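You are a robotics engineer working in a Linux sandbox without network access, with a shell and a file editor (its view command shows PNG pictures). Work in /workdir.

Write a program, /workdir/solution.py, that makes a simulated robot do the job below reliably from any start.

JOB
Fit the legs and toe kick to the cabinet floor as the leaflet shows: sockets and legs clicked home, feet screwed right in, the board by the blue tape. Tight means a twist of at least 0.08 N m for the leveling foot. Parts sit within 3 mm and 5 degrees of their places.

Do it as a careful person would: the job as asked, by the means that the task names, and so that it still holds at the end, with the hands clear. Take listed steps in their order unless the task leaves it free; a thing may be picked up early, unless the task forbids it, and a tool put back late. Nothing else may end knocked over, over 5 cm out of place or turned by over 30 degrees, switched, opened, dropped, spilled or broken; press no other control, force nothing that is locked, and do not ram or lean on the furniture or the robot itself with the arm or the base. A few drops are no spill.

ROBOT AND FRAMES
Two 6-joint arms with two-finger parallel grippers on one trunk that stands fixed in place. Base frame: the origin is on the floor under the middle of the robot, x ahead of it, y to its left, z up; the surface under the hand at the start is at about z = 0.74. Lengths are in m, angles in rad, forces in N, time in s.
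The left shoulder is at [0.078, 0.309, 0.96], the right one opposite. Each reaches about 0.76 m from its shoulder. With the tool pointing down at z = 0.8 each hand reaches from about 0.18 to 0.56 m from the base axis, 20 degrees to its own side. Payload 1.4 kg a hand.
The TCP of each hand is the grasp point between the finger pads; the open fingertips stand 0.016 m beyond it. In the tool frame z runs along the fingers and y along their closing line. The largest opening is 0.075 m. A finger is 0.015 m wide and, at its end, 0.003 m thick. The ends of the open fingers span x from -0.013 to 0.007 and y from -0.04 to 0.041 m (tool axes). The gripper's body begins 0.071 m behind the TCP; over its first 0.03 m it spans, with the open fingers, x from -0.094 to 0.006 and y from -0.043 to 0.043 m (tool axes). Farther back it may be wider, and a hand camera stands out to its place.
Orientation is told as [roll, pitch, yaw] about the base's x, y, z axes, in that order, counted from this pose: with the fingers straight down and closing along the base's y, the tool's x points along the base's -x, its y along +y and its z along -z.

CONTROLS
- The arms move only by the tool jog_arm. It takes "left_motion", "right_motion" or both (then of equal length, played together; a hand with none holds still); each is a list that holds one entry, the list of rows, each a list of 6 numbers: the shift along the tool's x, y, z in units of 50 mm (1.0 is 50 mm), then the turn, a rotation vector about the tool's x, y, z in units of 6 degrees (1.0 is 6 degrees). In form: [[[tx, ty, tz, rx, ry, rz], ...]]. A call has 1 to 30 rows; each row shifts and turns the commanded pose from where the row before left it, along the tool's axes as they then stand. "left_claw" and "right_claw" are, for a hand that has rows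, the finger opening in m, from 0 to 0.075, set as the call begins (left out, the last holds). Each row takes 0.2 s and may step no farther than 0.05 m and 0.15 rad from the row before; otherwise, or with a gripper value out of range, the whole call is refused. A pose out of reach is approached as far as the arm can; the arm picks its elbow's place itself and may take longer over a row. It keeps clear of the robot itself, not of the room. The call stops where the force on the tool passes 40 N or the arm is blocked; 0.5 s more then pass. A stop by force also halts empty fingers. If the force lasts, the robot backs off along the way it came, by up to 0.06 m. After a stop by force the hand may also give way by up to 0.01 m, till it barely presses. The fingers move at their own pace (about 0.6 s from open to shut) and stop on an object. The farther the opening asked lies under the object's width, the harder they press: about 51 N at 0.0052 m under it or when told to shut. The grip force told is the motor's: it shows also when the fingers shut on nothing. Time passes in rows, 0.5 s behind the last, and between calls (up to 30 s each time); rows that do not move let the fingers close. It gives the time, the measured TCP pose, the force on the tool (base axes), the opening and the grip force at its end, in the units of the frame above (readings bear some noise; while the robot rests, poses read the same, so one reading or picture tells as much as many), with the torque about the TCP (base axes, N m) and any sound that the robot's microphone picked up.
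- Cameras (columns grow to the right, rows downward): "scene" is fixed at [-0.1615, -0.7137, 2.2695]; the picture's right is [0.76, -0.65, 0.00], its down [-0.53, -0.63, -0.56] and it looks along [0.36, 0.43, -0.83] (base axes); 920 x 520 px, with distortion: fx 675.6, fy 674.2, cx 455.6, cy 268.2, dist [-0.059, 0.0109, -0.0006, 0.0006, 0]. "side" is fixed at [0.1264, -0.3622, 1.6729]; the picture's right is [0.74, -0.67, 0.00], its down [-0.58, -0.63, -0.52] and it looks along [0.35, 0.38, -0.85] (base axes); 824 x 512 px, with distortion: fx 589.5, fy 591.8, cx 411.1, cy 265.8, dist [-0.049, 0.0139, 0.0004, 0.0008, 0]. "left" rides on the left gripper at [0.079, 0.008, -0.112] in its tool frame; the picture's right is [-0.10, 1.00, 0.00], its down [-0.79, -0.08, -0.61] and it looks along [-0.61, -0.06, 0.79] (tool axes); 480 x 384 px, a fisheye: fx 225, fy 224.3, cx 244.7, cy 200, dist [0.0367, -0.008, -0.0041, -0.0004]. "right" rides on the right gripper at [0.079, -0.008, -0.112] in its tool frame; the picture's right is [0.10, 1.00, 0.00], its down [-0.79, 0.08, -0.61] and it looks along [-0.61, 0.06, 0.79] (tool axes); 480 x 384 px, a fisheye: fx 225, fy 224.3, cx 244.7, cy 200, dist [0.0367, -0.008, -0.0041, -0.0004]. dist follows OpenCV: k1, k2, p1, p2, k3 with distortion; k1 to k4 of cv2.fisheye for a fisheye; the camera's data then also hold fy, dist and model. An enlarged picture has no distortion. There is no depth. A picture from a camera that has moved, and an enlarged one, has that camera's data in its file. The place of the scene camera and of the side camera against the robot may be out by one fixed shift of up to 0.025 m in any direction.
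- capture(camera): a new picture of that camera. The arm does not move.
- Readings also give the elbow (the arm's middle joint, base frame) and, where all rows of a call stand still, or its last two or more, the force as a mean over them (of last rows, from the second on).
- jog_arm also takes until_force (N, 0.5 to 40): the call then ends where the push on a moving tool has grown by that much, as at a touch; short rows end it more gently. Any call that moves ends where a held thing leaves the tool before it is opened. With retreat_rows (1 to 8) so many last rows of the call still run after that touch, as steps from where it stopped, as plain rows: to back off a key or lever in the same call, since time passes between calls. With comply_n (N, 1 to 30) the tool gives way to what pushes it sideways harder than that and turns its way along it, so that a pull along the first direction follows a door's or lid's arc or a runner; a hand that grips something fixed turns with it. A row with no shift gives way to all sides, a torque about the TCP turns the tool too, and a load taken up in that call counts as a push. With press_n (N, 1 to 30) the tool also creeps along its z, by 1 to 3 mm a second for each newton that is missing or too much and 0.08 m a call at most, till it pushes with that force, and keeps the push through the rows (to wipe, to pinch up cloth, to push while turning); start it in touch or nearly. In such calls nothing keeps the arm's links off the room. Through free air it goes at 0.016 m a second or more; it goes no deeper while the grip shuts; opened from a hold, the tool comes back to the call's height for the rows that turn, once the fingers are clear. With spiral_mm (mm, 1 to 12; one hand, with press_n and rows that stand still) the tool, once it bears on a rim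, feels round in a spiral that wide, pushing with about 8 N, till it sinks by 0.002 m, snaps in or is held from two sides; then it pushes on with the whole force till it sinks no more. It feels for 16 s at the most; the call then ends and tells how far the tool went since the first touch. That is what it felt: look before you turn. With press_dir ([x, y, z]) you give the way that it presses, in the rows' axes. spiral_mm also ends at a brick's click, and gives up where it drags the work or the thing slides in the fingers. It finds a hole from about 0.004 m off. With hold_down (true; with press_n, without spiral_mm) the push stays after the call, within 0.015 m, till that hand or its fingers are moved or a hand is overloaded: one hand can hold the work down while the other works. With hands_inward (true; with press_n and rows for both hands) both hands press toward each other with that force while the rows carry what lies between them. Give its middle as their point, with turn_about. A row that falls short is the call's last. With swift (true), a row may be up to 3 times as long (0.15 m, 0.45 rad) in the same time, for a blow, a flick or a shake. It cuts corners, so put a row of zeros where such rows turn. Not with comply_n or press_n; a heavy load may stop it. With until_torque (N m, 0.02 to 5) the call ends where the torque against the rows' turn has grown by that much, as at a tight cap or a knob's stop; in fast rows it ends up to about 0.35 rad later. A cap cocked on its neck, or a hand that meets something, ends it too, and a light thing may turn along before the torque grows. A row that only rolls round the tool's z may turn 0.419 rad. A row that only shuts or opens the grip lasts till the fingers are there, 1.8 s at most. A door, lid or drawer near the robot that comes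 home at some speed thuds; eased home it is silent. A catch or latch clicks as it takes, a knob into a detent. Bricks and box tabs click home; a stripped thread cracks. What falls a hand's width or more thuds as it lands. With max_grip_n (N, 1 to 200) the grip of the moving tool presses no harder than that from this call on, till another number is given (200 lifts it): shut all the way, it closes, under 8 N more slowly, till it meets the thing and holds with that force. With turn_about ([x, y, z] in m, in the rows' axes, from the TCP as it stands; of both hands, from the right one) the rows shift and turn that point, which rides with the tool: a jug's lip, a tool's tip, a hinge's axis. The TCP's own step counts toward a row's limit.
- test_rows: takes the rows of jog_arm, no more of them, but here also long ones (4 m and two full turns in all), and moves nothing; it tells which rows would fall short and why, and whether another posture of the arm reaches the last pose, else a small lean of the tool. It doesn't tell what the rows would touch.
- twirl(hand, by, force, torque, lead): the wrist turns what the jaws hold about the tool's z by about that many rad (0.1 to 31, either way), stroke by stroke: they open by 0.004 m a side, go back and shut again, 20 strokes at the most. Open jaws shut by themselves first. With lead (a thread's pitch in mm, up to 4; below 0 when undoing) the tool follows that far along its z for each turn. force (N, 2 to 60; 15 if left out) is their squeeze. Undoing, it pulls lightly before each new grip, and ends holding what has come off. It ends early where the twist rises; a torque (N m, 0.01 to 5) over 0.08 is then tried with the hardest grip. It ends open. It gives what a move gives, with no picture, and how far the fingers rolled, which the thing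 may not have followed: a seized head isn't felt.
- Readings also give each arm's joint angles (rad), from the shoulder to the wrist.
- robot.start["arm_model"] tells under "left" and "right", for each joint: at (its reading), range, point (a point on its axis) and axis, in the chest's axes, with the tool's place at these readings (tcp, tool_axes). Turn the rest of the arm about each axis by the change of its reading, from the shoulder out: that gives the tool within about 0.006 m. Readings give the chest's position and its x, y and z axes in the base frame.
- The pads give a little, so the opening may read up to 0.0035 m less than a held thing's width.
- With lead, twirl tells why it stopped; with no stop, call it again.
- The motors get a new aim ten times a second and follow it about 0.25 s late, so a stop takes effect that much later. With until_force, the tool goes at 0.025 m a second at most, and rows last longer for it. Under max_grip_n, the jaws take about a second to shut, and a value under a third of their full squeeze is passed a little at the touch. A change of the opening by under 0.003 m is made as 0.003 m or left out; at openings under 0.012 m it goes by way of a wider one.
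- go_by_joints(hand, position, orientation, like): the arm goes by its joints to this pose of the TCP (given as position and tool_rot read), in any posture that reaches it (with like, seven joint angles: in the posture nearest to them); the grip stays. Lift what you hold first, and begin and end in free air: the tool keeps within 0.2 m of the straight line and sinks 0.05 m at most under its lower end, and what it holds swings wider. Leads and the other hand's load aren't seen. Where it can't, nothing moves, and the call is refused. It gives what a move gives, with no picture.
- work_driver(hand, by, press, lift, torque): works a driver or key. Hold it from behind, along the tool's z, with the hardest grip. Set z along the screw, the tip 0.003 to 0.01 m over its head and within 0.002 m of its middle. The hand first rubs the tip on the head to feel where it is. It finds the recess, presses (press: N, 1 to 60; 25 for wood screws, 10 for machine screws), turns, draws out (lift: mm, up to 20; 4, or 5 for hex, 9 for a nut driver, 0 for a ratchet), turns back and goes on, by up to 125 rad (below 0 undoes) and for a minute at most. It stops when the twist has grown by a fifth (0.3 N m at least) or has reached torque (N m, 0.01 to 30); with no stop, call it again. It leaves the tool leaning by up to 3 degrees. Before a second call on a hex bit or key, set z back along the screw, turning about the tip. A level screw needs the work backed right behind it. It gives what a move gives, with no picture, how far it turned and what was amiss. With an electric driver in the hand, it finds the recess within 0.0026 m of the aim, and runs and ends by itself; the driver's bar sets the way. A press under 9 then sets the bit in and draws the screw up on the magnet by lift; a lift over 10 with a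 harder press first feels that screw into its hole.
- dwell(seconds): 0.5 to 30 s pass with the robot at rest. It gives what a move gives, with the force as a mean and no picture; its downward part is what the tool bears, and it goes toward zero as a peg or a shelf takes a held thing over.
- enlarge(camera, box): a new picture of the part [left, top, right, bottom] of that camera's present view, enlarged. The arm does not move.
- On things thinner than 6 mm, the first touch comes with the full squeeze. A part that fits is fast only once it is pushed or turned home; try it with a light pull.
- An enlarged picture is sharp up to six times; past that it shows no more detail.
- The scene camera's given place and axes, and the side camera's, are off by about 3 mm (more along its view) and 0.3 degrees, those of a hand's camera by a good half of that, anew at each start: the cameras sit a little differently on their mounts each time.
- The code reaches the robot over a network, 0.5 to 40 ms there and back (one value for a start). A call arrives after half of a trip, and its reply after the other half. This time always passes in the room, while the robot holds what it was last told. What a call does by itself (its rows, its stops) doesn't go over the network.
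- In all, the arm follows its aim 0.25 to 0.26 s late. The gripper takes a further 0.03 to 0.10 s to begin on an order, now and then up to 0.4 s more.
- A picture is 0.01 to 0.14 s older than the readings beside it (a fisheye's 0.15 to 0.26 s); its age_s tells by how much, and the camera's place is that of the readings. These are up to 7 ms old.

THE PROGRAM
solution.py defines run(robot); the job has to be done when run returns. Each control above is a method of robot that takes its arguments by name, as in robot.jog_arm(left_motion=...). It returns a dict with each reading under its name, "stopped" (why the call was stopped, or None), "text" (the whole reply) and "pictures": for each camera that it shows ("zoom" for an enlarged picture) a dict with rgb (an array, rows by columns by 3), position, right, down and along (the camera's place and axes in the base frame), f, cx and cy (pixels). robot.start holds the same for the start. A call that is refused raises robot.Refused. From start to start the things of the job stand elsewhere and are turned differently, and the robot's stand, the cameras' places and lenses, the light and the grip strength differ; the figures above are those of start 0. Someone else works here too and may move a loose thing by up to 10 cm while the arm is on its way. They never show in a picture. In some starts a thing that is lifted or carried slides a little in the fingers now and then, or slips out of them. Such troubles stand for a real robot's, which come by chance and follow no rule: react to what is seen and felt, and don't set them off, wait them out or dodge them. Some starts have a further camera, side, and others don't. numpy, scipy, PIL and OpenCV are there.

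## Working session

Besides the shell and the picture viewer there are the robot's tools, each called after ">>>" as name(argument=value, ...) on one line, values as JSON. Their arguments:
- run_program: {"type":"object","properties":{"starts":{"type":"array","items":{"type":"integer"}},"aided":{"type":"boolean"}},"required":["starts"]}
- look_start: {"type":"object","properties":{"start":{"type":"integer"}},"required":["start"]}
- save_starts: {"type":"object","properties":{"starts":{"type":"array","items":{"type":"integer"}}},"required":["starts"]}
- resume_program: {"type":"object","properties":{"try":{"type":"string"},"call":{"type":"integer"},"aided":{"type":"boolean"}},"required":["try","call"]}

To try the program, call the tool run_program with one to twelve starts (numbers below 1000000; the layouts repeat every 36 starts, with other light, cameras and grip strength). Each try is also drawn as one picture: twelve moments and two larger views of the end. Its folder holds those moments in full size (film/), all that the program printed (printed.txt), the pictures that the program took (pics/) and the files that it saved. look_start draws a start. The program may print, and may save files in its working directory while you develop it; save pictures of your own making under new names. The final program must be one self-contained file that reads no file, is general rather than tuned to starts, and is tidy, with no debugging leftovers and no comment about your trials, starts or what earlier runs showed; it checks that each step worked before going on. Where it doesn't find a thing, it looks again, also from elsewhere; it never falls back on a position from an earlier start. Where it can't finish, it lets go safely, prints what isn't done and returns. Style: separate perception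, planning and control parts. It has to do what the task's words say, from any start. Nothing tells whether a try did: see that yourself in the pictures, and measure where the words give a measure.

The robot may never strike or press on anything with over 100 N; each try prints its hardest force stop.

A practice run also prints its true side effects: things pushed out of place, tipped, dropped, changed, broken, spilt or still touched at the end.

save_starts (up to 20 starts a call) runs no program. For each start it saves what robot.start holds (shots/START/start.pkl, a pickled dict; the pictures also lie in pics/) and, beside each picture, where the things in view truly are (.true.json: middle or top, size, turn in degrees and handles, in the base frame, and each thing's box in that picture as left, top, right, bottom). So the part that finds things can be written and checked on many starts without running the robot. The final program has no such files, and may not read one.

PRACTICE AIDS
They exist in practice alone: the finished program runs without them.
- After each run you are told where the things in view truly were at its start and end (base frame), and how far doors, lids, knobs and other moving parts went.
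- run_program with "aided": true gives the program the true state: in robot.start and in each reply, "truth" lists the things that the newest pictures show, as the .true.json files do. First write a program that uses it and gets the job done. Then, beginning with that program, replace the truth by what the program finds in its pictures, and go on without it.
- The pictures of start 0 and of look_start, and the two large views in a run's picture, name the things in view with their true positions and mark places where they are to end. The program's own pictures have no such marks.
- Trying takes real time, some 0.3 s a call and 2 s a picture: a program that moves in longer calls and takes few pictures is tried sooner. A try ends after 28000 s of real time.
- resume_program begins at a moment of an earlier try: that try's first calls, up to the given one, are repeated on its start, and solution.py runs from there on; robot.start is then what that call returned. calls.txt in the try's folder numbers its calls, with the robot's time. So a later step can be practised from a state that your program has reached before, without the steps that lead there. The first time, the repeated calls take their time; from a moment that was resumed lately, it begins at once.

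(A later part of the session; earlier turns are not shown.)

```bash
cd /workdir; wc -l src/*.py; cat src/d_act.py
```

```text
   479 src/a_base.py
   469 src/b_see.py
   523 src/c_plan.py
   298 src/d_act.py
   426 src/e_job.py
   535 src/f_fit.py
   172 src/g_job.py
  2902 total


# ======================================================================================
# Control
# ======================================================================================


def jog(ways, **options):
    """Send the motors' aim of one arm, or of both at once, through poses. Returns why it stopped early, if it did."""
    for arm, poses in ways.items():
        steps = inverse(np.array([arm.aim, *poses[:-1]])) @ np.array(poses)
        rows = np.c_[place_of(steps) / (50 * MM), rotation_vector(steps) / (6 * DEG)]
        options[f"{arm.side}_motion"] = [rows.round(6).tolist()]
    reply = next(iter(ways)).call("jog_arm", **options)
    for arm, poses in ways.items():
        arm.note(reply)
        arm.aim = arm.read_pose if reply["stopped"] else poses[-1]
    return reply["stopped"]


class Arm:
    """Moves one arm and reads its senses. aim is the pose that its motors were last told."""

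    def __init__(self, robot, side):
        self.robot, self.side, self.linkage = robot, side, Linkage(side)
        self.load, self.clicks, self.pops, self.stalls = None, 0, 0, 0
        self.note(robot.start)
        self.aim, self.lag, self.bend = self.read_pose, np.zeros(6), np.zeros(6)
        picture = robot.capture(camera=side)["pictures"][side]
        self.mount = inverse(self.read_pose) @ picture_pose(picture)
        self.lens = View(picture, self.linkage, self.mount, self.width)

    def call(self, control, **arguments):
        try:
            return getattr(self.robot, control)(**arguments)
        except self.robot.Refused as refusal:
            raise Setback(f"the robot refused a call ({refusal})") from refusal

    def note(self, reply):
        def reading(name):
            return reply.get(f"{self.side}_{name}")

        self.read_pose = shift(*reading("position"))
        self.read_pose[:3, :3] = Rotation.from_euler("xyz", reading("tool_rot")).as_matrix() @ FINGERS_DOWN[:3, :3]
        self.force, self.torque = np.array(reading("mean force") or reading("force")), np.array(reading("wrist_torque"))
        self.width, self.joints = reading("width"), self.linkage.backward(self.read_pose)
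        snaps, pops = (str(reply.get("heard")).count(sound) for sound in ("snap", "pop"))
        self.clicks, self.pops = self.clicks + snaps - pops, self.pops + pops

    @property
    def pose(self):
        return self.linkage.true_pose(self.joints - self.bend)

    def play(self, poses, claw=None, rest=2, **options):
        """Send the motors' aim through these poses, a row each. Returns why it stopped early, if it did."""
        corners = [self.aim, *map(self.linkage.within_reach, poses)]
        poses = [pose for start, end in zip(corners, corners[1:]) for pose in between(start, end, 45 * MM, 0.145)] or [self.aim]
        poses += poses[-1:] * rest
        if claw is not None:
            options[f"{self.side}_claw"] = float(np.clip(claw, 0, WIDEST))
        for first in range(0, len(poses), 30):
            if stopped := jog({self: poses[first:first + 30]}, **options):
                return stopped
        return None

    def glide(self, aim, step=12 * MM, **options):
        """Take the motors' aim straight to a new one."""
        return self.play(between(self.aim, aim, step, 5 * step), **options)

    def reading_at(self, pose):
        return self.linkage.forward(self.linkage.read_joints(pose))

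    def steer(self, pose, step=12 * MM, dip=0.0, **options):
        """Move by as much as the tool is off the pose, whatever lies between the motors' aim and their reading.

        With a dip the tool comes down from at least that far above, so that the joints' friction has the same sense each time.
        """
        aim = moved(self.aim, twist_between(self.read_pose, self.reading_at(pose)))
        if not dip:
            return self.glide(aim, step, **options)
        above = shift(0, 0, max(dip, self.aim[2, 3] - aim[2, 3] - 3 * MM)) @ aim
        return self.play(between(self.aim, above, step, 5 * step) + between(above, aim, step, 5 * step), **options)

    def tare(self):
        """Take note of the motors' lag while the tool touches nothing. A great one means that the robot has given up the aim."""
        if np.linalg.norm(place_of(self.aim) - place_of(self.read_pose)) > 10 * MM:
            self.aim = self.read_pose
        self.lag = twist_between(self.read_pose, self.aim)

    def aim_for(self, pose, push, point, lag):
        """The aim with which the hand is at a pose while it pushes with a point of its tool frame.

        It leads by as much as the joints give; the push is cut down where the wrist has no room for that.
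        """
        linkage = self.linkage
        joints = linkage.read_joints(pose)
        torques = linkage.torques(joints, push, point)
        torques *= np.clip((linkage.room(joints, torques) / (linkage.MOTOR_GIVE * np.abs(torques) + 1e-9))[3:].min(), 0, 1)
        self.bend = linkage.LINK_GIVE * torques
        return moved(linkage.forward(joints + linkage.MOTOR_GIVE * torques + self.bend), lag)

    def bear(self, poses, pushes, point, lags, **options):
        """Lead the hand through poses while it pushes with a point of its tool frame."""
        aims = [self.aim_for(pose, push, point, lag) for pose, push, lag in zip(poses, pushes, lags)]
        return self.play(between(self.aim, aims[0], (3 + np.linalg.norm(pushes[0]) / 5) * MM, 4 * DEG) + aims[1:], **options)

    def relax(self):
        """Take the push off whatever the hand bears on."""
        for _ in range(2):
            aim, self.bend = moved(self.linkage.forward(self.joints - self.bend), self.lag), np.zeros(6)
            self.glide(aim, step=8 * MM, rest=0)

    def grip(self, force=200):
        self.play([], claw=0.0, rest=4, max_grip_n=force)

    def holds(self, width):
        return -4.5 * MM < self.width - width < 3 * MM

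    def body(self):
        """The arm as things that may stand in the other camera's way."""
        links = link_balls(self.linkage, self.joints)[0]
        return [Thing(HAND, self.pose)] + [Thing(LINK, shift(*centre)) for centre in links]

    def travel(self, way, gaps, claw=None):
        """Follow a row of joint angles, slowly where the gaps are small. Returns whether the tool got to its end."""
        self.tare()
        poses = self.linkage.forward(way)
        twists = twist_between(poses[:-1], poses[1:])
        lengths = np.maximum(np.linalg.norm(twists[:, :3], axis=1), 0.25 * np.linalg.norm(twists[:, 3:], axis=1))
        rows = np.r_[0, np.cumsum(lengths / np.clip(0.8 * np.minimum(gaps[:-1], gaps[1:]), 8 * MM, 30 * MM))]
        marks = np.linspace(0, rows[-1], 2 + int(rows[-1]))[1:]
        poses = self.linkage.forward(np.stack([np.interp(marks, rows, angles) for angles in way.T], -1))
        roomy = np.minimum(np.interp(marks, rows, gaps), 35 * MM).argmax()  # before that, moving fingers might meet something
        first = roomy if claw is not None and (claw < self.width - 3 * MM or claw > self.width + 3 * MM and gaps[0] < 5 * MM) else 0
        stopped = first and self.play(poses[:first], rest=0) or self.play(poses[first:], claw)
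        self.stalls = 0 if np.linalg.norm(place_of(poses[-1]) - place_of(self.read_pose)) < 15 * MM else self.stalls + 1
        if stopped:
            raise Setback(f"the {self.side} arm did not get through ({stopped})")
        return not self.stalls

    def unwind(self, joints):
        """Go by the joints to a posture, for an arm that no longer follows its rows."""
        pose, self.stalls = self.linkage.forward(joints), 0
        angles = Rotation.from_matrix((pose @ inverse(FINGERS_DOWN))[:3, :3]).as_euler("xyz")
        self.note(self.call("go_by_joints", hand=self.side, position=place_of(pose).tolist(), orientation=angles.tolist(),
                            like=np.insert(joints, 2, 0).tolist()))
        self.aim = self.read_pose

    def view(self, point=None, radius=0.0):
        """The whole picture of the hand's camera, or an enlarged one round a point."""
        if point is None:
            return View(self.call("capture", camera=self.side)["pictures"][self.side], self.linkage, self.mount, self.width)
        local = apply(inverse(self.linkage.camera_pose(self.joints, self.mount)), point)
        half = np.clip(radius * self.lens.focal[0] / np.linalg.norm(local), 30, 150)
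        middle = np.clip(self.lens.pixels_of(local), half, self.lens.size - half)
        box = [int(round(side)) for side in (*(middle - half), *(middle + half))]
        return View(self.call("enlarge", camera=self.side, box=box)["pictures"]["zoom"], self.linkage, self.mount, self.width)


class Plunge:
    """A hand's straight way down from where it is. It pushes with a point that is given in its tool frame."""

    def __init__(self, arm, point, down=-UP):
        arm.tare()
        self.arm, self.point, self.down, self.start = arm, point, down, arm.pose

    @property
    def depth(self):
        return (apply(self.arm.pose, self.point) - apply(self.start, self.point)) @ self.down

    def go(self, depth, force=0.0, asides=np.zeros((1, 3)), **options):
        """Go to a depth and push on from there; shifts to the side come with the push that it takes to slide."""
        poses = shift(*(depth * self.down + asides).T) @ self.start
        return self.arm.bear(poses, force * (self.down + asides / (6 * MM)), self.point, [self.arm.lag] * len(poses), **options)

    def press(self, force, done=lambda: False):
        """Raise the push step by step, to that force or until it is done."""
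        for push in np.minimum(np.arange(5, force + 10, 5), force):
            if done() or self.go(self.depth, push):
                return

    def wiggle(self, force, radius):
        """Circle under a push, so that a part that bears on a rim or is wedged finds its way in."""
        share = np.linspace(0, 1, 22)[:, None]
        asides = radius * np.sin(np.pi * share) ** 0.7 * np.c_[np.cos(5 * np.pi * share), np.sin(5 * np.pi * share), 0 * share]
        self.go(self.depth, force, asides)
        self.go(self.depth, force)


class Nudge:
    """A hand's small and exact moves with a load, which allow for the sag and the friction of each joint."""

    TRIALS = np.array([0.5, 0.6, 0.8, 1.6, 1.6, 1.6]) * DEG * np.array(list(itertools.product((-1, 1), repeat=6)))

    def __init__(self, arm):
        """Learn both from a move of all joints to and fro in free air, in the senses that swing the load least."""
        linkage, corners = arm.linkage, apply(arm.load.seat, arm.load.thing.shape.corners)
        middle, lags = linkage.backward(arm.aim), []
        swings = apply(linkage.forward(middle + self.TRIALS), corners) - apply(arm.aim, corners)
        trial = self.TRIALS[np.linalg.norm(swings, axis=2).max(1).argmin()]
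        for sense in (1, -1, 0):
            arm.glide(linkage.forward(middle + sense * trial), step=3 * MM, rest=3)
            lags.append(linkage.backward(arm.aim) - arm.joints)
        self.arm, self.sag, self.friction = arm, (lags[0] + lags[1]) / 2, np.abs(lags[0] - lags[1]) / 2

    def to(self, goal, push=np.zeros(3)):
        """Bring the load to a pose, where it is to push so with its origin."""
        arm, linkage = self.arm, self.arm.linkage
        joints = linkage.read_joints(goal @ inverse(arm.load.seat))
        torques = linkage.torques(joints, push, place_of(arm.load.seat))
        arm.bend = linkage.LINK_GIVE * torques
        senses = np.clip((joints + arm.bend - arm.joints) / (0.03 * DEG), -1, 1)
        arm.glide(linkage.forward(joints + self.sag + self.friction * senses + linkage.MOTOR_GIVE * torques + arm.bend), step=3 * MM)


class Clamp:
    """Hands that move together while the fingertips of each press on something in a direction of their own."""

    def __init__(self, inwards):
        for arm in inwards:
            arm.tare()
        self.inwards, self.starts, self.state = inwards, {arm: arm.pose for arm in inwards}, np.zeros(5)

    @property
    def offset(self):
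        return self.state[:3]

    @property
    def closure(self):
        """By how much the hands have come nearer to each other."""
        return sum((apply(arm.pose, FINGERTIP) - apply(self.starts[arm], FINGERTIP)) @ inward for arm, inward in self.inwards.items())

    def go(self, offset, squeeze, lift=0.0, **options):
        """Shift both hands by an offset from their start, and press with these forces."""
        state = np.r_[offset, squeeze, lift]
        count = int(np.clip(np.abs((state - self.state) / [5 * MM, 5 * MM, 2 * MM, 2, 1]).max(), 4, 28))
        states, self.state = [*np.linspace(self.state, state, count + 1)[1:], state, state], state

        def aim(arm, inward, state):
            pose = shift(*state[:3]) @ self.starts[arm]
            return arm.linkage.within_reach(arm.aim_for(pose, state[3] * inward + state[4] * UP, FINGERTIP, arm.lag))

        if jog({arm: [aim(arm, inward, state) for state in states] for arm, inward in self.inwards.items()}, **options):
            raise Setback("the hands were stopped while they pressed on something")


class Crank:
    """A hand's clockwise swing round the axis of a foot's home, which is true to its camera's view at a few angles."""

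    def __init__(self, arm, home, grasp, sweep, height):
        arm.tare()
        self.arm, self.home, self.grasp, self.sweep = arm, home, grasp, sweep
        self.point = apply(inverse(grasp), FOOT_GRIP * UP)
        self.angle, self.height, self.push, self.twists = 0.0, height, 0.0, [0.05]
        self.marks = np.linspace(0, sweep, 2 + int(sweep / (45 * DEG)))
        self.lags = np.tile(arm.lag, (len(self.marks), 1))

    def tool(self, home, angle, height):
        return home @ shift(0, 0, height) @ turn("z", -angle) @ self.grasp

    def swing(self, angle, height=None, **options):
        """Swing to an angle, and to the grasp on a foot that stands that high over its home."""
        count, height = 2 + int(abs(angle - self.angle) / (8 * DEG)), self.height if height is None else height
        angles, heights = np.linspace((self.angle, self.height), (angle, height), count).T
        lags = np.stack([np.interp(angles, self.marks, column) for column in self.lags.T], -1)
        self.angle, self.height = angle, height
        if self.arm.bear(self.tool(self.home, angles, heights), [-self.push * UP] * count, self.point, lags, **options):
            raise Setback("the hand was stopped while it turned a foot")

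    def miss(self, home):
        """The twist by which the hand is off its place round a home that its camera shows there."""
        return twist_between(self.arm.read_pose, self.arm.reading_at(self.tool(home, self.angle, self.height)))

    def rehearse(self, see_home):
        """Swing with open fingers, and learn at each mark how the aim must differ from the plan."""
        for gain, index in itertools.product((1.0, 0.5), np.roll(range(len(self.marks)), -1)):
            self.swing(self.marks[index])
            self.lags[slice(index, None) if index and gain == 1 else index] += gain * self.miss(see_home())

    def stroke(self, steps, push):
        """Grip the foot, turn it by each of the steps under a push, let go and swing back. Notes the twist after each step."""
        first = self.angle
        self.arm.grip(12 + 1.5 * push)
        if not self.arm.holds(FOOT_WIDTH):
            raise Setback("the fingers missed the foot")
        self.push = push
        for step in steps:
            self.swing(self.angle + step, max(self.height - step * THREAD_PITCH / (2 * np.pi), 0), rest=0)
            self.twists.append(self.arm.torque[2])
        self.push = 0.0
        self.swing(self.angle - Linkage.MOTOR_GIVE[5] * max(self.twists[-1] - 0.08, 0), rest=0)
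        self.swing(self.angle, claw=opening_for(FOOT_WIDTH), rest=2)
        self.swing(first)

    @property
    def added_twist(self):
        """By how much the twist has lately stood over that of the free run."""
        return np.mean(self.twists[-2:]) - np.percentile(self.twists, 30)
```

```bash
cd /workdir; cat src/c_plan.py
```

```text
# ======================================================================================
# Planning
# ======================================================================================

SLACK = 0.08  # joint travel kept in reserve
ROUTE_GAP = 23 * MM  # room that a travelling arm wants, for it sags and cuts corners
HOVER = 30 * MM  # height from which a part is approached
CAMERA = np.array([79, 0, -112]) * MM  # about where the hand's camera sits in the tool frame


def grasp_pose(height, pitch, depth, spin=0.0):
    """The tool's pose in a part's frame when the pads touch it at that height, depth past the TCP."""
    return turn("z", spin) @ shift(0, 0, height) @ turn("y", -pitch) @ FINGERS_DOWN @ shift(1 * MM, 0, -depth)


class Grasps:
    """The ways to hold a shape. poses[hold, spin] is the tool's pose in the shape's frame.

    A hold fixes the band that is gripped and the pitch of the fingers against the shape's axis. A band is given by
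    its height, its width, the depth of the pads' touch (all in millimetres) and an extra cost. A round shape may be
    taken and set down at any spin about its axis; for another, the spin is part of the hold.
    """

    def __init__(self, shape, bands, pitches):
        holds = list(itertools.product(bands, pitches))
        poses = np.array([grasp_pose(height * MM, pitch * DEG, depth * MM, SPINS) for (height, _, depth, _), pitch in holds])
        widths, costs = np.array([(width * MM, extra) for (_, width, _, extra), _ in holds]).T
        if not shape.round:
            poses, costs, widths = poses.reshape(-1, 1, 4, 4), costs.repeat(len(SPINS)), widths.repeat(len(SPINS))
        free = []
        for pose, width in zip(poses[:, 0], widths):
            balls = hand_balls(width + 6 * MM)
            free.append((shape.distance(apply(pose, balls[:, :3])) - balls[:, 3]).min() > 1.5 * MM)
        self.poses, self.costs, self.widths = poses[free], costs[free], widths[free]
        self.blind = unit(place_of(self.poses[:, 0] @ shift(*CAMERA)) - shape.middle)[:, 2] > np.cos(15 * DEG)  # it hides its own place


SPINS = np.arange(0, 360, 15) * DEG
PITCHES = [-50, -40, -30, -20, -10, 0, 10, 20, 28, 36, 44, 50, 55, 59, 64]
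SIDEWAYS = [-135, -120, -105, -90, -75, -60, 70, 80, 90, 105, 120, 130, 140, 150]
GRASPS = {
    SOCKET: Grasps(SOCKET, [(33, 42, 6, 0), (36, 42, 9, 0.3), (16, 54, 10, 5)], PITCHES + SIDEWAYS + [180]),
    FOOT: Grasps(FOOT, [(31.5, 50.5, 5, 0), (33, 50.5, 11, 1.5), (12, 22, 10, 5)], PITCHES + SIDEWAYS + [180]),
    LEG: Grasps(LEG, [(64, 32, 4, -0.6), (52, 32, 4, -0.8), (66, 32, 7, 0.2), (54, 32, 7, 0.1), (36, 32, 7, 0.3), (15, 32, 7, 0.6),
                      (60, 32, 12, 3), (28, 32, 12, 3)], PITCHES + SIDEWAYS),
    CLIP: Grasps(CLIP, [(11.5, 51, 7, -1.2), (14, 51, 7, 0), (9, 51, 7, 1), (15, 51, 11, 2.5)], PITCHES + SIDEWAYS + [-145, 160]),
}
STAGES = [(x, y) for x in (-100, -50, 0, 50, 100) for y in (-85, -20, 45)] + [(-165, 0), (165, 0)]
WIDE_STAGES = [(-60, -45), (60, -45), (-60, 35), (60, 35)]
BORES = {CLIP: (21.5 * MM, 18 * MM), SOCKET: (16.4 * MM, 43 * MM), FOOT: (15.7 * MM, 38 * MM), LEG: (11.5 * MM, 80 * MM)}
BOARD_OPENING, LEAVING_OPENING = 60 * MM, 38 * MM
HANDLING = 4.0  # cost of setting a part down and taking it again


def squared(thing):
    """The pose of a thing; a round one that is not upright is spun so that its y axis is level."""
    axis = thing.pose[:3, 2]
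    if not thing.shape.round or abs(axis[2]) > 0.97:
        return thing.pose
    return shift(*place_of(thing.pose)) @ turn("z", np.arctan2(axis[1], axis[0])) @ turn("y", np.arccos(axis[2]))


def spun_like(pose, model):
    """The pose, spun about its z axis to come as near as it can to the model's orientation."""
    result = moved(model, np.r_[0, 0, 0, turn_between(model[:3, 2], pose[:3, 2])])
    result[:3, 3] = place_of(pose)
    return result


@dataclass
class Load:
    """A thing in the hand, with its pose in the tool frame."""
    thing: Thing
    seat: np.ndarray
    width: float


@dataclass
class Move:
    """One hand takes a thing by a grasp and brings it to the goal: its home, or else a stage on the way."""
    cost: float
    arm: object
    thing: Thing
    grasp: np.ndarray
    width: float
    goal: np.ndarray
    final: bool


def opening_for(width, tight=False):
    return min(WIDEST, width + (10 if tight else 20) * MM)


PARKED = np.array([-1.0, -0.15, 1.8, 1.25, np.pi / 2, 0.0])


def link_balls(linkage, joints):
    """Centres and radii of balls along the forearm and the wrist."""
    places = linkage.joint_places(joints)
    shares = np.array([(1, 0, 0), (0.75, 0.25, 0), (0.5, 0.5, 0), (0.25, 0.75, 0), (0, 1, 0), (0, 0, 1)])
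    return shares @ places, np.full(len(shares), 42 * MM)


class Planner:
    def __init__(self, world, arms):
        self.world, self.arms = world, arms
        self.random = np.random.default_rng(1)

    def clearance(self, arm, joints, opening, without=(), load=None, limit=40 * MM, alone=False):
        """For each row of joints, the least gap between the arm, with its load, and everything else.

        If it is to work alone, the other arm is thought to be parked.
        """
        tools = arm.linkage.true_pose(joints)
        balls = hand_balls(opening)
        balls[len(FINGER_BALLS) * 2:, 3] += 4 * MM
        if load:
            edges = load.thing.shape.edges[:, :3]
            balls = np.vstack([balls, np.pad(apply(load.seat, edges[::1 + len(edges) // 150]), ((0, 0), (0, 1)))])
        links, link_radii = link_balls(arm.linkage, joints)
        points = np.concatenate([apply(tools, balls[:, :3]), links], 1)
        radii = np.broadcast_to(np.r_[balls[:, 3], link_radii], points.shape[:2])
        heights = points[..., 2] - radii
        gaps = np.clip(heights - self.world.ground, np.minimum(heights - TABLE_Z, 3 * MM), limit)
        low, high = points.min((0, 1)), points.max((0, 1))
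        for thing in self.world.things(without):
            corners = apply(thing.pose, thing.shape.corners)
            start, end = corners.min(0) - limit - 45 * MM, corners.max(0) + limit + 45 * MM
            if (start < high).all() and (end > low).all():
                near = ((points > start) & (points < end)).all(-1)
                gap = thing.shape.distance(apply(inverse(thing.pose), points[near])) - radii[near]
                gaps[near] = np.minimum(gaps[near], gap)
        gaps = gaps.min(1)
        hand = slice(2 * len(FINGER_BALLS) - 1, -len(link_radii))
        for other in self.arms:
            joints_now = joints if other is arm else (PARKED if alone and not other.load else other.joints)[None]
            elbow, base = other.linkage.joint_places(joints_now)[:, :1], other.linkage.base
            bodies = base - [0, 0, 0.05] + np.linspace(0, 1, 5)[:, None] * (elbow - base + [0, 0, 0.05])
            if other is not arm:
                other_hand = apply(other.linkage.true_pose(joints_now), np.vstack([BODY_BALLS[[1, 10, 12, 14, 19], :3], np.zeros(3)]))
                bodies = np.concatenate([bodies, link_balls(other.linkage, joints_now)[0], other_hand], 1)
            mine = hand if other is arm else slice(hand.start, None)
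            distances = np.linalg.norm(points[:, mine, None] - bodies[:, None], axis=-1) - radii[:, mine, None]
            distances[..., :2] -= 22 * MM  # the shoulder is stouter than the links
            gaps = np.minimum(gaps, distances.min((1, 2)) - 50 * MM)
        return gaps

    def pose_costs(self, arm, tools, opening, rise, without=(), reserve=1.0):
        """Cost of having the tool at each pose and going straight up from it; infinite where that can't be.

        A plan keeps the whole reserve of joint travel and room; a move that is under way may use some of it up.
        """
        joints = arm.linkage.read_joints(np.stack([tools, shift(0, 0, rise / 2) @ tools, shift(0, 0, rise) @ tools]))
        room = arm.linkage.slack(joints).min(0)
        costs, able = np.full(room.shape, np.inf), (room > reserve * SLACK) & (tools[..., 2, 2] < -0.3)
        if able.any():
            joints = joints[:, able]
            gaps = self.clearance(arm, joints.reshape(-1, 6), opening, without, limit=12 * MM, alone=True).reshape(3, -1).min(0)
            bend = joints[..., 2].min(0) - Linkage.BEND
            lean = np.arccos(-tools[able][:, 2, 2].clip(-1, 1))
            awkward = (6 * np.maximum(0.35 - room[able], 0) ** 2 + 8 * np.maximum(0.8 - bend, 0) ** 2 + 80 * np.maximum(0.45 - bend, 0) ** 2
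                       + 0.1 * joints[0, :, 5] ** 2 + 0.5 * (joints[0, :, 4] - np.pi / 2) ** 2 + (lean / (40 * DEG)) ** 2)
            costs[able] = np.where(gaps > (3 * reserve - 1.5) * MM, awkward + ((12 * MM - gaps) / (6 * MM)) ** 2, np.inf)
        return costs

    def roomy_costs(self, arm, tools, width, rise, without=(), reserve=1.0):
        """Costs of tool poses round a thing of that width, and the opening that goes with each."""
        openings = np.array([opening_for(width), opening_for(width, tight=True)])
        costs = np.array([self.pose_costs(arm, tools, opening, rise, without, reserve) for opening in openings])
        costs[1] += 1.5
        return costs.min(0), openings[costs.argmin(0)]

    @staticmethod
    def press_costs(arm, tools, home):
        """Cost of pressing a part home with the tool at each pose: the soft wrist needs travel in hand for that."""
        joints = arm.linkage.read_joints(tools)
        gives = Linkage.MOTOR_GIVE * arm.linkage.torques(joints, -28 * UP, place_of(inverse(tools) @ home))
        return 60 * np.maximum((np.abs(gives) - arm.linkage.room(joints, gives))[..., 3:].max(-1) + 0.01, 0)

    def grasp_costs(self, arm, thing, pose, rise, tight=False):
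        """Cost of each hold and spin on the thing, were it at the pose."""
        grasps = GRASPS[thing.shape]
        costs = np.full(grasps.poses.shape[:2], np.inf)
        for width in np.unique(grasps.widths):
            rows = grasps.widths == width
            tools = pose @ grasps.poses[rows]
            costs[rows] = (self.roomy_costs(arm, tools, width, rise, [thing])[0] if tight else
                           self.pose_costs(arm, tools, opening_for(width), rise, [thing]))
        middle = apply(pose, thing.shape.middle)
        sights = place_of(pose @ grasps.poses @ shift(*CAMERA)).reshape(-1, 3) - middle
        return costs + 15 * (ROBOT_BEAM.entry(middle, sights, -15 * MM) < 1).reshape(costs.shape)

    def stages(self, thing, lying=False):
        """Free poses on the panel in which a part can be set down."""
        shape, poses = thing.shape, []
        if shape is BOARD:
            return [level(self.world.panel.pose, PANEL_Z)]
        rests = [rest for rest in shape.rests if 1 < lean_of(rest) < 3] if lying else shape.rests[:1]
        yaws = np.arange(0, 360, 30 if lying else 360 if shape.round else 45) * DEG
        for spot, rest, yaw in itertools.product(WIDE_STAGES if lying else STAGES, rests, yaws):
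            pose = shape.resting(apply(self.world.panel.pose, np.r_[spot, 0] * MM), PANEL_Z, rest, yaw)
            points = apply(pose, shape.corners)
            if all(other.shape.distance(apply(inverse(other.pose), points)).min() > 20 * MM
                   for other in self.world.things([thing, self.world.panel])):
                poses.append(pose)
        return poses

    def next_move(self, things, home, shuffle=0.0):
        """The first move on the cheapest way of one of the things to the home pose, by up to three stages; None if there is none.

        Costs are shaken by the shuffle, so that another way is tried after a setback.
        """
        sample_part, shape = things[0], things[0].shape
        grasps = GRASPS[shape]

        def table(thing, pose, rise, tight=False):
            costs = np.array([self.grasp_costs(arm, thing, pose, rise, tight) for arm in self.arms])
            return costs + shuffle * (self.random.random(costs.shape) + self.random.random(costs.shape[:2] + (1,)))

        takes = np.array([table(thing, squared(thing), HOVER, True) for thing in things]) + grasps.costs[:, None]
        goals = [home]
        fits = table(sample_part, home, DEPTH[shape] + 20 * MM, True)
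        if shape in CLICKING:
            fits += [self.press_costs(arm, home @ grasps.poses, home) for arm in self.arms]
        puts = [fits.min(-1) + grasps.blind * DEPTH[shape] / (15 * MM)]
        ahead = [1.5 * puts[0]]
        for lying in (False, True):
            if (takes.min(-1)[:, None] + ahead).min() < HANDLING * (1.5 + lying):
                break
            stages = self.stages(sample_part, lying)
            goals += stages
            puts += [table(sample_part, pose, HOVER).min(-1) + lying for pose in stages]
            ahead = np.array([1.5 * puts[0]] + [np.inf + put for put in puts[1:]])
            for _ in range(3):
                onward = (np.array(puts) + grasps.costs + ahead.min(0)).min((1, 2))
                ahead[1:] = (np.array(puts) + HANDLING + onward[:, None, None])[1:]
        totals = takes + np.min(ahead, 0)[..., None]
        if np.isinf(totals.min()):
            return None
        which, side, hold, spin = np.unravel_index(totals.argmin(), totals.shape)
        goal = np.array(ahead)[:, side, hold].argmin()
        things[which].pose = squared(things[which])
        return Move(totals.min(), self.arms[side], things[which], grasps.poses[hold, spin], grasps.widths[hold], goals[goal], goal == 0)

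    def spin_for(self, arm, goal, rise, pressed=False):
        """The goal pose of the arm's load, spun as suits the arm best, and the opening with which to let go there."""
        load = arm.load
        goals = goal @ turn("z", np.arange(0, 360, 5 if load.thing.shape.round else 360) * DEG)
        costs, openings = self.roomy_costs(arm, goals @ inverse(load.seat), load.width, rise, reserve=0.0)
        if pressed:
            costs += self.press_costs(arm, goals @ inverse(load.seat), goal)
        if np.isinf(costs.min()):
            raise Setback(f"the {load.thing.shape.name} sits awry in the hand")
        return goals[costs.argmin()], openings[costs.argmin()]

    def resting_place(self, arm):
        """The stage on which the arm can best set its load down."""
        load, spins = arm.load, turn("z", SPINS if arm.load.thing.shape.round else np.zeros(1))
        for lying in (False, True):
            stages = self.stages(load.thing, lying)
            costs = [self.roomy_costs(arm, stage @ spins @ inverse(load.seat), load.width, 22 * MM, reserve=0.3)[0].min()
                     for stage in stages]
            if np.isfinite(costs).any():
                return stages[np.argmin(costs)]
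        raise Setback(f"there is no place to set the {load.thing.shape.name} down")

    def stroke(self, foot):
        """The arm, the grasp at the start and the angle of the longest clockwise stroke on a fitted foot."""
        step, best = 5 * DEG, (-np.inf,)
        spins = -np.arange(0, 4 * np.pi - 1e-6, step)
        for arm, pitch in itertools.product(self.arms, np.arange(-20, 41, 5) * DEG):
< truncated lines 274-307 >
..., thing.shape.corners) for share in (0.5, 1)])
                gap = min(other.shape.distance(apply(inverse(other.pose), points)).min() for other in self.world.things([thing]))
                costs = (sum(self.pose_costs(arm, poses, 0.0, 25 * MM, [thing]) for poses in (tools, shift(*draw) @ tools))
                         + 300 * max(8 * MM - gap, 0) - 30 * length + 4 * abs(aside) + short / MM + self.random.random(len(tools)))
                if costs.min() < best[0]:
                    best = costs.min(), thing, arm, tools[costs.argmin()], draw
        if len(best) == 1:
            raise Setback(f"a {things[0].shape.name} is out of reach")
        return best[1:]

    def panel_pull(self, board=None):
        """An arm, the pose in which its shut fingers hook the panel, and the shift that draws the panel nearer.

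        That brings the board's place well within reach, and makes room to stand a board that has to be drawn out of its stand.
        None where the panel is near enough as it lies, or may not move any more.
        """
        panel = self.world.panel
        across = panel.pose[:3, 1]
        far = min((place_of(self.world.home(BOARD, None)) - arm.linkage.base for arm in self.arms), key=np.linalg.norm) @ across
        wanted = max(far - 0.505, 54 * MM - self.board_gap(board) if board else 0.0)
        allowed = 38 * MM - np.linalg.norm(place_of(panel.pose) - self.world.panel_origin)
        others = np.vstack([apply(thing.pose, thing.shape.edges[:, :3])
                            for thing in self.world.things([panel, *self.world.fitted.values()])])
        lengths = [length for length in np.arange(min(wanted, allowed), 8 * MM, -5 * MM)
                   if PANEL.distance(apply(inverse(shift(*-length * across) @ panel.pose), others)).min() > 8 * MM]
        best = (np.inf,)
        for arm in self.arms if lengths else ():
            bearing = np.arctan2(*(apply(panel.pose, np.array([0, 0.135, 0])) - arm.linkage.base)[1::-1])
            choices = np.array(list(itertools.product((-12, 0, 12), (145, 149, 153, 157), range(10, 56, 5), range(-90, 91, 30))))
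            along, behind, pitch, roll = (choices * [MM, MM, DEG, DEG]).T
            tips = place_of(panel.pose @ shift(along, behind, -12 * MM))
            tools = shift(*tips.T) @ turn("z", bearing) @ turn("y", -pitch) @ FINGERS_DOWN @ shift(*-FINGERTIP) @ turn("z", roll)
            costs = self.pose_costs(arm, tools, 0.0, 25 * MM) + 100 * (behind - 0.145) + (pitch / (25 * DEG)) ** 2 + 40 * np.abs(along)
            if costs.min() < best[0]:
                best = costs.min(), arm, tools[costs.argmin()], -lengths[0] * across
        return best[1:] or None

    def board_move(self, board):
        """The board's move, and the skewed grasp with which it is first taken; None if it is out of reach.

        Far out, the fingers can't stand parallel to the board: it is pinched askew, between the tip of one finger
        and the pad of the other, and swings into line.
        """
        best, balls, home = (np.inf,), hand_balls(BOARD_OPENING), self.world.home(BOARD, None)
        skews, leans = np.arange(-40, 41, 2) * DEG, np.arange(-8, 8.1, 1) * DEG
        depths = np.interp(np.abs(skews), [0, 20 * DEG], [30 * MM, 23 * MM])  # of the lower fingertip under the board's top
        pivots = shift(0, 0, 88 * MM - depths / 2)
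        inward = shift(0, 0, (depths * np.cos(skews) - 12 * MM * np.abs(np.sin(skews))) / 2 - FINGERTIP[2])
        holds = itertools.product(self.arms, np.arange(-120, 121, 30) * MM, (0, np.pi), np.arange(-20, 61, 10) * DEG)
        for arm, along, spin, pitch in holds:
            hand = shift(along, 0, 0) @ grasp_pose(0, pitch, 0, spin)
            grasps, pinches = pivots @ hand @ inward, pivots @ turn("x", skews) @ hand @ inward
            takes = self.pose_costs(arm, board.pose @ pinches, BOARD_OPENING, 30 * MM, [board]) + np.abs(skews) / (3 * DEG)
            takes[(BOARD.distance(apply(pinches, balls[:, :3])) - balls[:, 3]).min(1) < 4 * MM] = np.inf
            if np.isfinite(takes.min()):
                grasp, goals = grasps[takes.argmin()], home @ turn("x", leans)
                puts = self.pose_costs(arm, goals @ grasp, LEAVING_OPENING, DEPTH[BOARD] + 8 * MM, [board]) + (leans / (2 * DEG)) ** 2
                cost = puts.min() + takes.min() + (along / (35 * MM)) ** 2 + (pitch / (25 * DEG)) ** 2 + self.random.random() / 2
                if cost < best[0]:
                    best = cost, Move(cost, arm, board, grasp, 12 * MM, goals[puts.argmin()], True), pinches[takes.argmin()]
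        return best[1:] or None

    def board_lean(self, arm):
        """The least lean against its home with which the arm can put in the board that it holds."""
        leans = turn("x", np.arange(-8, 8.1, 0.5) * DEG)
        tools = self.world.home(BOARD, None) @ leans @ inverse(arm.load.seat)
        costs = self.pose_costs(arm, tools, LEAVING_OPENING, DEPTH[BOARD] + 8 * MM, reserve=0.5) + (leans[:, 2, 1] / (1.5 * DEG)) ** 2
        if np.isinf(costs.min()):
            raise Setback("the board sits awry in the hand")
        return leans[costs.argmin()]

    def board_gap(self, board):
        return PANEL.distance(apply(inverse(self.world.panel.pose) @ board.pose, BOARD.edges[:, :3])).min()

    def board_shift(self, board):
        """The shift that brings a board from its stand to the free strip of table along the panel."""
        outward = board.pose[:3, 1] * np.sign(board.pose[:3, 1] @ self.world.panel.pose[:3, 1])
        return -np.clip((self.board_gap(board) + 24 * MM) / 2, 29 * MM, 45 * MM) * outward

    def end_holds(self, board):
        """Two arms, each with its pose in the board's frame: one pinches an end of the board and the other presses on the other end.

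        The pinch comes from the side with upright pads, so that it can't tilt the board, however skewed it is. The shut
        fingers that press lie right across their end.
        """
        pinches, touches, overlap = [], [], 12 * MM
        for arm in self.arms:
            side, near = np.sign([board.pose[1, 0] * arm.linkage.base[1], apply(inverse(board.pose), arm.linkage.base)[1]])
            edge = shift(side * 205 * MM, -near * 6 * MM, 66 * MM)

            def cheapest(tools, opening, costs):
                costs = costs + sum(self.pose_costs(arm, pose @ tools, opening, 28 * MM, [board], reserve=0.7)
                                    for pose in (board.pose, shift(*self.board_shift(board)) @ board.pose))
                return costs.min(), (arm, tools[costs.argmin()])

            skew, pitch, spin = np.array(list(itertools.product(range(0, 41, 2), range(44, 73, 4), (0, 180)))).T * DEG
            middle = shift(-side * overlap, near * (6 * MM + overlap * np.sin(skew) / 2) / np.cos(skew), 0)
            tools = edge @ turn("z", side * near * skew) @ middle @ turn("y", side * pitch) @ turn("z", spin) @ FINGERS_DOWN
            pinches.append(cheapest(tools @ shift(*-FINGERTIP), BOARD_OPENING, (skew / (12 * DEG)) ** 2))
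            lean, toe = np.array(list(itertools.product(range(30, 66, 5), (4, 8, 12)))).T * DEG
            tools = edge @ turn("x", -near * lean) @ turn("y", side * toe) @ turn("z", (1 - side) * np.pi / 2) @ FINGERS_DOWN
            touches.append(cheapest(tools @ shift(-7 * MM, 0, -4 * MM), 0.0, (toe / (8 * DEG)) ** 2))
        (first, pinch), (second, touch) = min(zip(pinches, touches[::-1]), key=lambda pair: pair[0][0] + pair[1][0])
        if np.isinf(first + second):
            raise Setback("the hands can't reach the board's ends")
        return pinch, touch

    def ring_touch(self, arm, hole):
        """The pose, in the frame of a clip's home, in which the arm's shut fingertips touch the back of its ring; None if there is none."""
        home = self.world.home(CLIP, hole)
        choices = np.array(list(itertools.product((0, -15, 15), range(-45, 46, 15), range(20, 71, 10), range(-120, 121, 30))))
        side, heading, pitch, roll = choices.T * DEG
        tools = turn("z", np.pi / 2 + heading) @ turn("y", -pitch) @ FINGERS_DOWN @ turn("z", roll)
        corners = apply(tools, SHUT_TIPS)
        weights = np.exp(corners[..., 1:2] / MM)
        tips = (weights * corners).sum(1) / weights.sum(1)
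        tools = turn("z", side) @ shift(*(np.array([0, -25.5, 12]) * MM - tips).T) @ tools
        touched = [self.world.fitted.get((shape, hole)) for shape in (SOCKET, CLIP)]
        costs = (self.pose_costs(arm, home @ shift(0, -5 * MM, -6 * MM) @ tools, 0.0, 20 * MM)
                 + self.pose_costs(arm, home @ shift(0, 3 * MM, -2 * MM) @ tools, 0.0, 0.0, touched)
                 + (side / (15 * DEG)) ** 2 + 0.3 * heading ** 2)
        return tools[costs.argmin()] if np.isfinite(costs.min()) else None

    def ring_touches(self):
        """Rounds in which both clips' rings are touched: in one by a hand each if that can be, else one after the other."""
        touches = {(arm, hole): touch for arm in self.arms for hole in CLIP_HOLES if (touch := self.ring_touch(arm, hole)) is not None}
        pairs = list(zip(self.arms, CLIP_HOLES))
        if all(pair in touches for pair in pairs):
            return [{pair: touches[pair] for pair in pairs}]
        return [{pair: touches[pair]} for hole in CLIP_HOLES for pair in [pair for pair in touches if pair[1] == hole][:1]]

    @staticmethod
    def above(arm, tool, rise):
        """The tool's pose, raised by as much of the rise as the arm can."""
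        poses = shift(0, 0, np.linspace(0, rise, 12)) @ tool
        slack = arm.linkage.slack(arm.linkage.read_joints(poses))
        return poses[np.flatnonzero(slack >= min(SLACK / 2, slack[0]))[-1]]

    def way_up(self, arm, rise):
        """The pose to which the hand rises from where it is; at the end of the arm's reach its fingers lean outward on the way."""
        tips = apply(arm.pose, FINGERTIP)
        axis = unit(np.cross(tips - arm.linkage.base, UP))
        leaned = [moved(arm.pose, np.r_[0, 0, 0, lean * axis], tips) for lean in np.arange(4, 21, 4) * DEG]
        tools = [arm.pose] + [tool for tool in leaned if arm.linkage.slack(arm.linkage.read_joints(tool)) > 0]
        return max((self.above(arm, tool, rise) for tool in tools), key=lambda tool: apply(tool, FINGERTIP)[2].round(5))

    def route(self, arm, goal, opening):
        """Joint angles along a free way from where the arm is to the goal's joint angles, with the gaps on it."""
        linkage, start = arm.linkage, arm.joints

        def lifted(joints, rise, pull):
            pose = linkage.forward(joints)
            inward = unit((linkage.base - place_of(pose)) * [1, 1, 0])
            for extra in np.arange(0, 0.13, 0.02):
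                result = linkage.backward(shift(*(rise * UP + (pull + extra) * inward)) @ pose)
                if linkage.slack(result) > min(SLACK, linkage.slack(joints)):
                    return result
            return joints

        def stretch(first, last):
            length = np.linalg.norm(place_of(linkage.forward(first)) - place_of(linkage.forward(last)))
            return np.linspace(first, last, 2 + int(np.abs(last - first).max() / 0.06 + 60 * length), endpoint=False)

        def weigh(vias):
            """By how much a way is too tight, its cost, its joint angles and its gaps. A load is carried low, in case it falls."""
            way = np.vstack([*map(stretch, [start, *vias], [*vias, goal]), goal])
            tools, gaps = linkage.forward(way), self.clearance(arm, way, opening, load=arm.load)
            steps = np.linalg.norm(twist_between(tools[:-1], tools[1:]) * [1, 1, 1, 0.12, 0.12, 0.12], axis=1)
            drops = np.maximum(place_of(tools[1:] @ arm.load.seat)[:, 2] - TABLE_Z - 50 * MM, 0) if arm.load else 0.0
            from_ends = np.minimum(np.cumsum(steps), steps.sum() - np.cumsum(steps))
            wanted = np.minimum(min(gaps[0], gaps[-1]) + from_ends / 3, ROUTE_GAP)
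            nearness = ((40 * MM - gaps[1:]) / (9 * MM)) ** 2 + (np.maximum(wanted - gaps[1:], 0) / MM) ** 2
            tight = min(gaps[0] - 1.5 * MM, gaps[-1] - 1.5 * MM, 5 * MM) - gaps.min()
            return max(tight, 0), steps @ (1 + nearness + drops / (12 * MM)), way, gaps

        ways = [weigh([])]
        if ways[0][3].min() < 35 * MM:
            lifts = [(0.02, 0), (0.045, 0), (0.08, 0), (0.13, 0), (0.08, 0.06), (0.16, 0.1)]
            ends = [[lifted(joints, *lift) for lift in lifts] for joints in (start, goal)]
            ways += [weigh([a, b]) for a, b in zip(*ends)] + [weigh([a]) for a in ends[0][:4] + ends[1][:4]]
            for _ in range(60):
                if min(way[0] for way in ways) == 0:
                    break
                a, b = (end[self.random.integers(len(lifts))] for end in ends)
                middle = np.clip((a + b) / 2 + self.random.normal(0, 0.35, 6), linkage.low(a) + SLACK, Linkage.HIGH - SLACK)
                ways.append(weigh([a, middle, b]))
        tight, _, way, gaps = min(ways, key=lambda way: way[:2])
        if tight > 8 * MM:
            raise Setback(f"the {arm.side} arm has no free way")
        return way, gaps

    def viewpoint(self, arm, point, distance, bearing=0.0, slant=25 * DEG, roll=0.0, hiders=(), alone=True):
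        """Joint angles from which the hand's camera shows the point clear of the fingers and of the hiders.

        The sight should run outward from the shoulder, turned by the bearing and slanted from the vertical.
        """
        outward = np.arctan2(*(point - arm.linkage.base)[1::-1])
        wishes = np.array([bearing, slant, roll, distance])
        offsets = np.array(list(itertools.product(np.arange(-60, 61, 15) * DEG, np.arange(-24, 49, 8) * DEG,
                                                  np.arange(-40, 41, 20) * DEG, distance * np.array([-0.3, -0.15, 0, 0.15, 0.3, 0.5]))))
        bearings, slants, rolls, distances = (wishes + offsets).T
        cameras = (shift(*point) @ turn("z", outward + bearings) @ turn("y", -slants) @ FINGERS_DOWN @ turn("z", np.pi / 2 + rolls)
                   @ shift(0, 0, -distances) @ turn("x", -22 * DEG))
        joints = arm.linkage.read_joints(cameras @ inverse(arm.mount))
        costs = ((offsets / [45 * DEG, 20 * DEG, 40 * DEG, 0.25 * distance]) ** 2).sum(1)
        costs += 25 * np.maximum(Linkage.BEND + 0.75 - joints[:, 2], 0) ** 2
        for thing in [*hiders, self.world.fixtures[0]]:
            local = inverse(thing.pose)
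            costs += 10 * (thing.shape.entry(apply(local, point), (place_of(cameras) - point) @ thing.pose[:3, :3], -10 * MM) < 1)
        able = np.flatnonzero(arm.linkage.slack(joints) > 1.5 * SLACK)
        able = able[np.argsort(costs[able])[:150]]
        if len(able):
            gaps = self.clearance(arm, joints[able], WIDEST, load=arm.load, alone=alone)
            if gaps.max() > 25 * MM:
                best = able[np.argmax(gaps > 25 * MM)]
                return costs[best], joints[best]
        return np.inf, None
```

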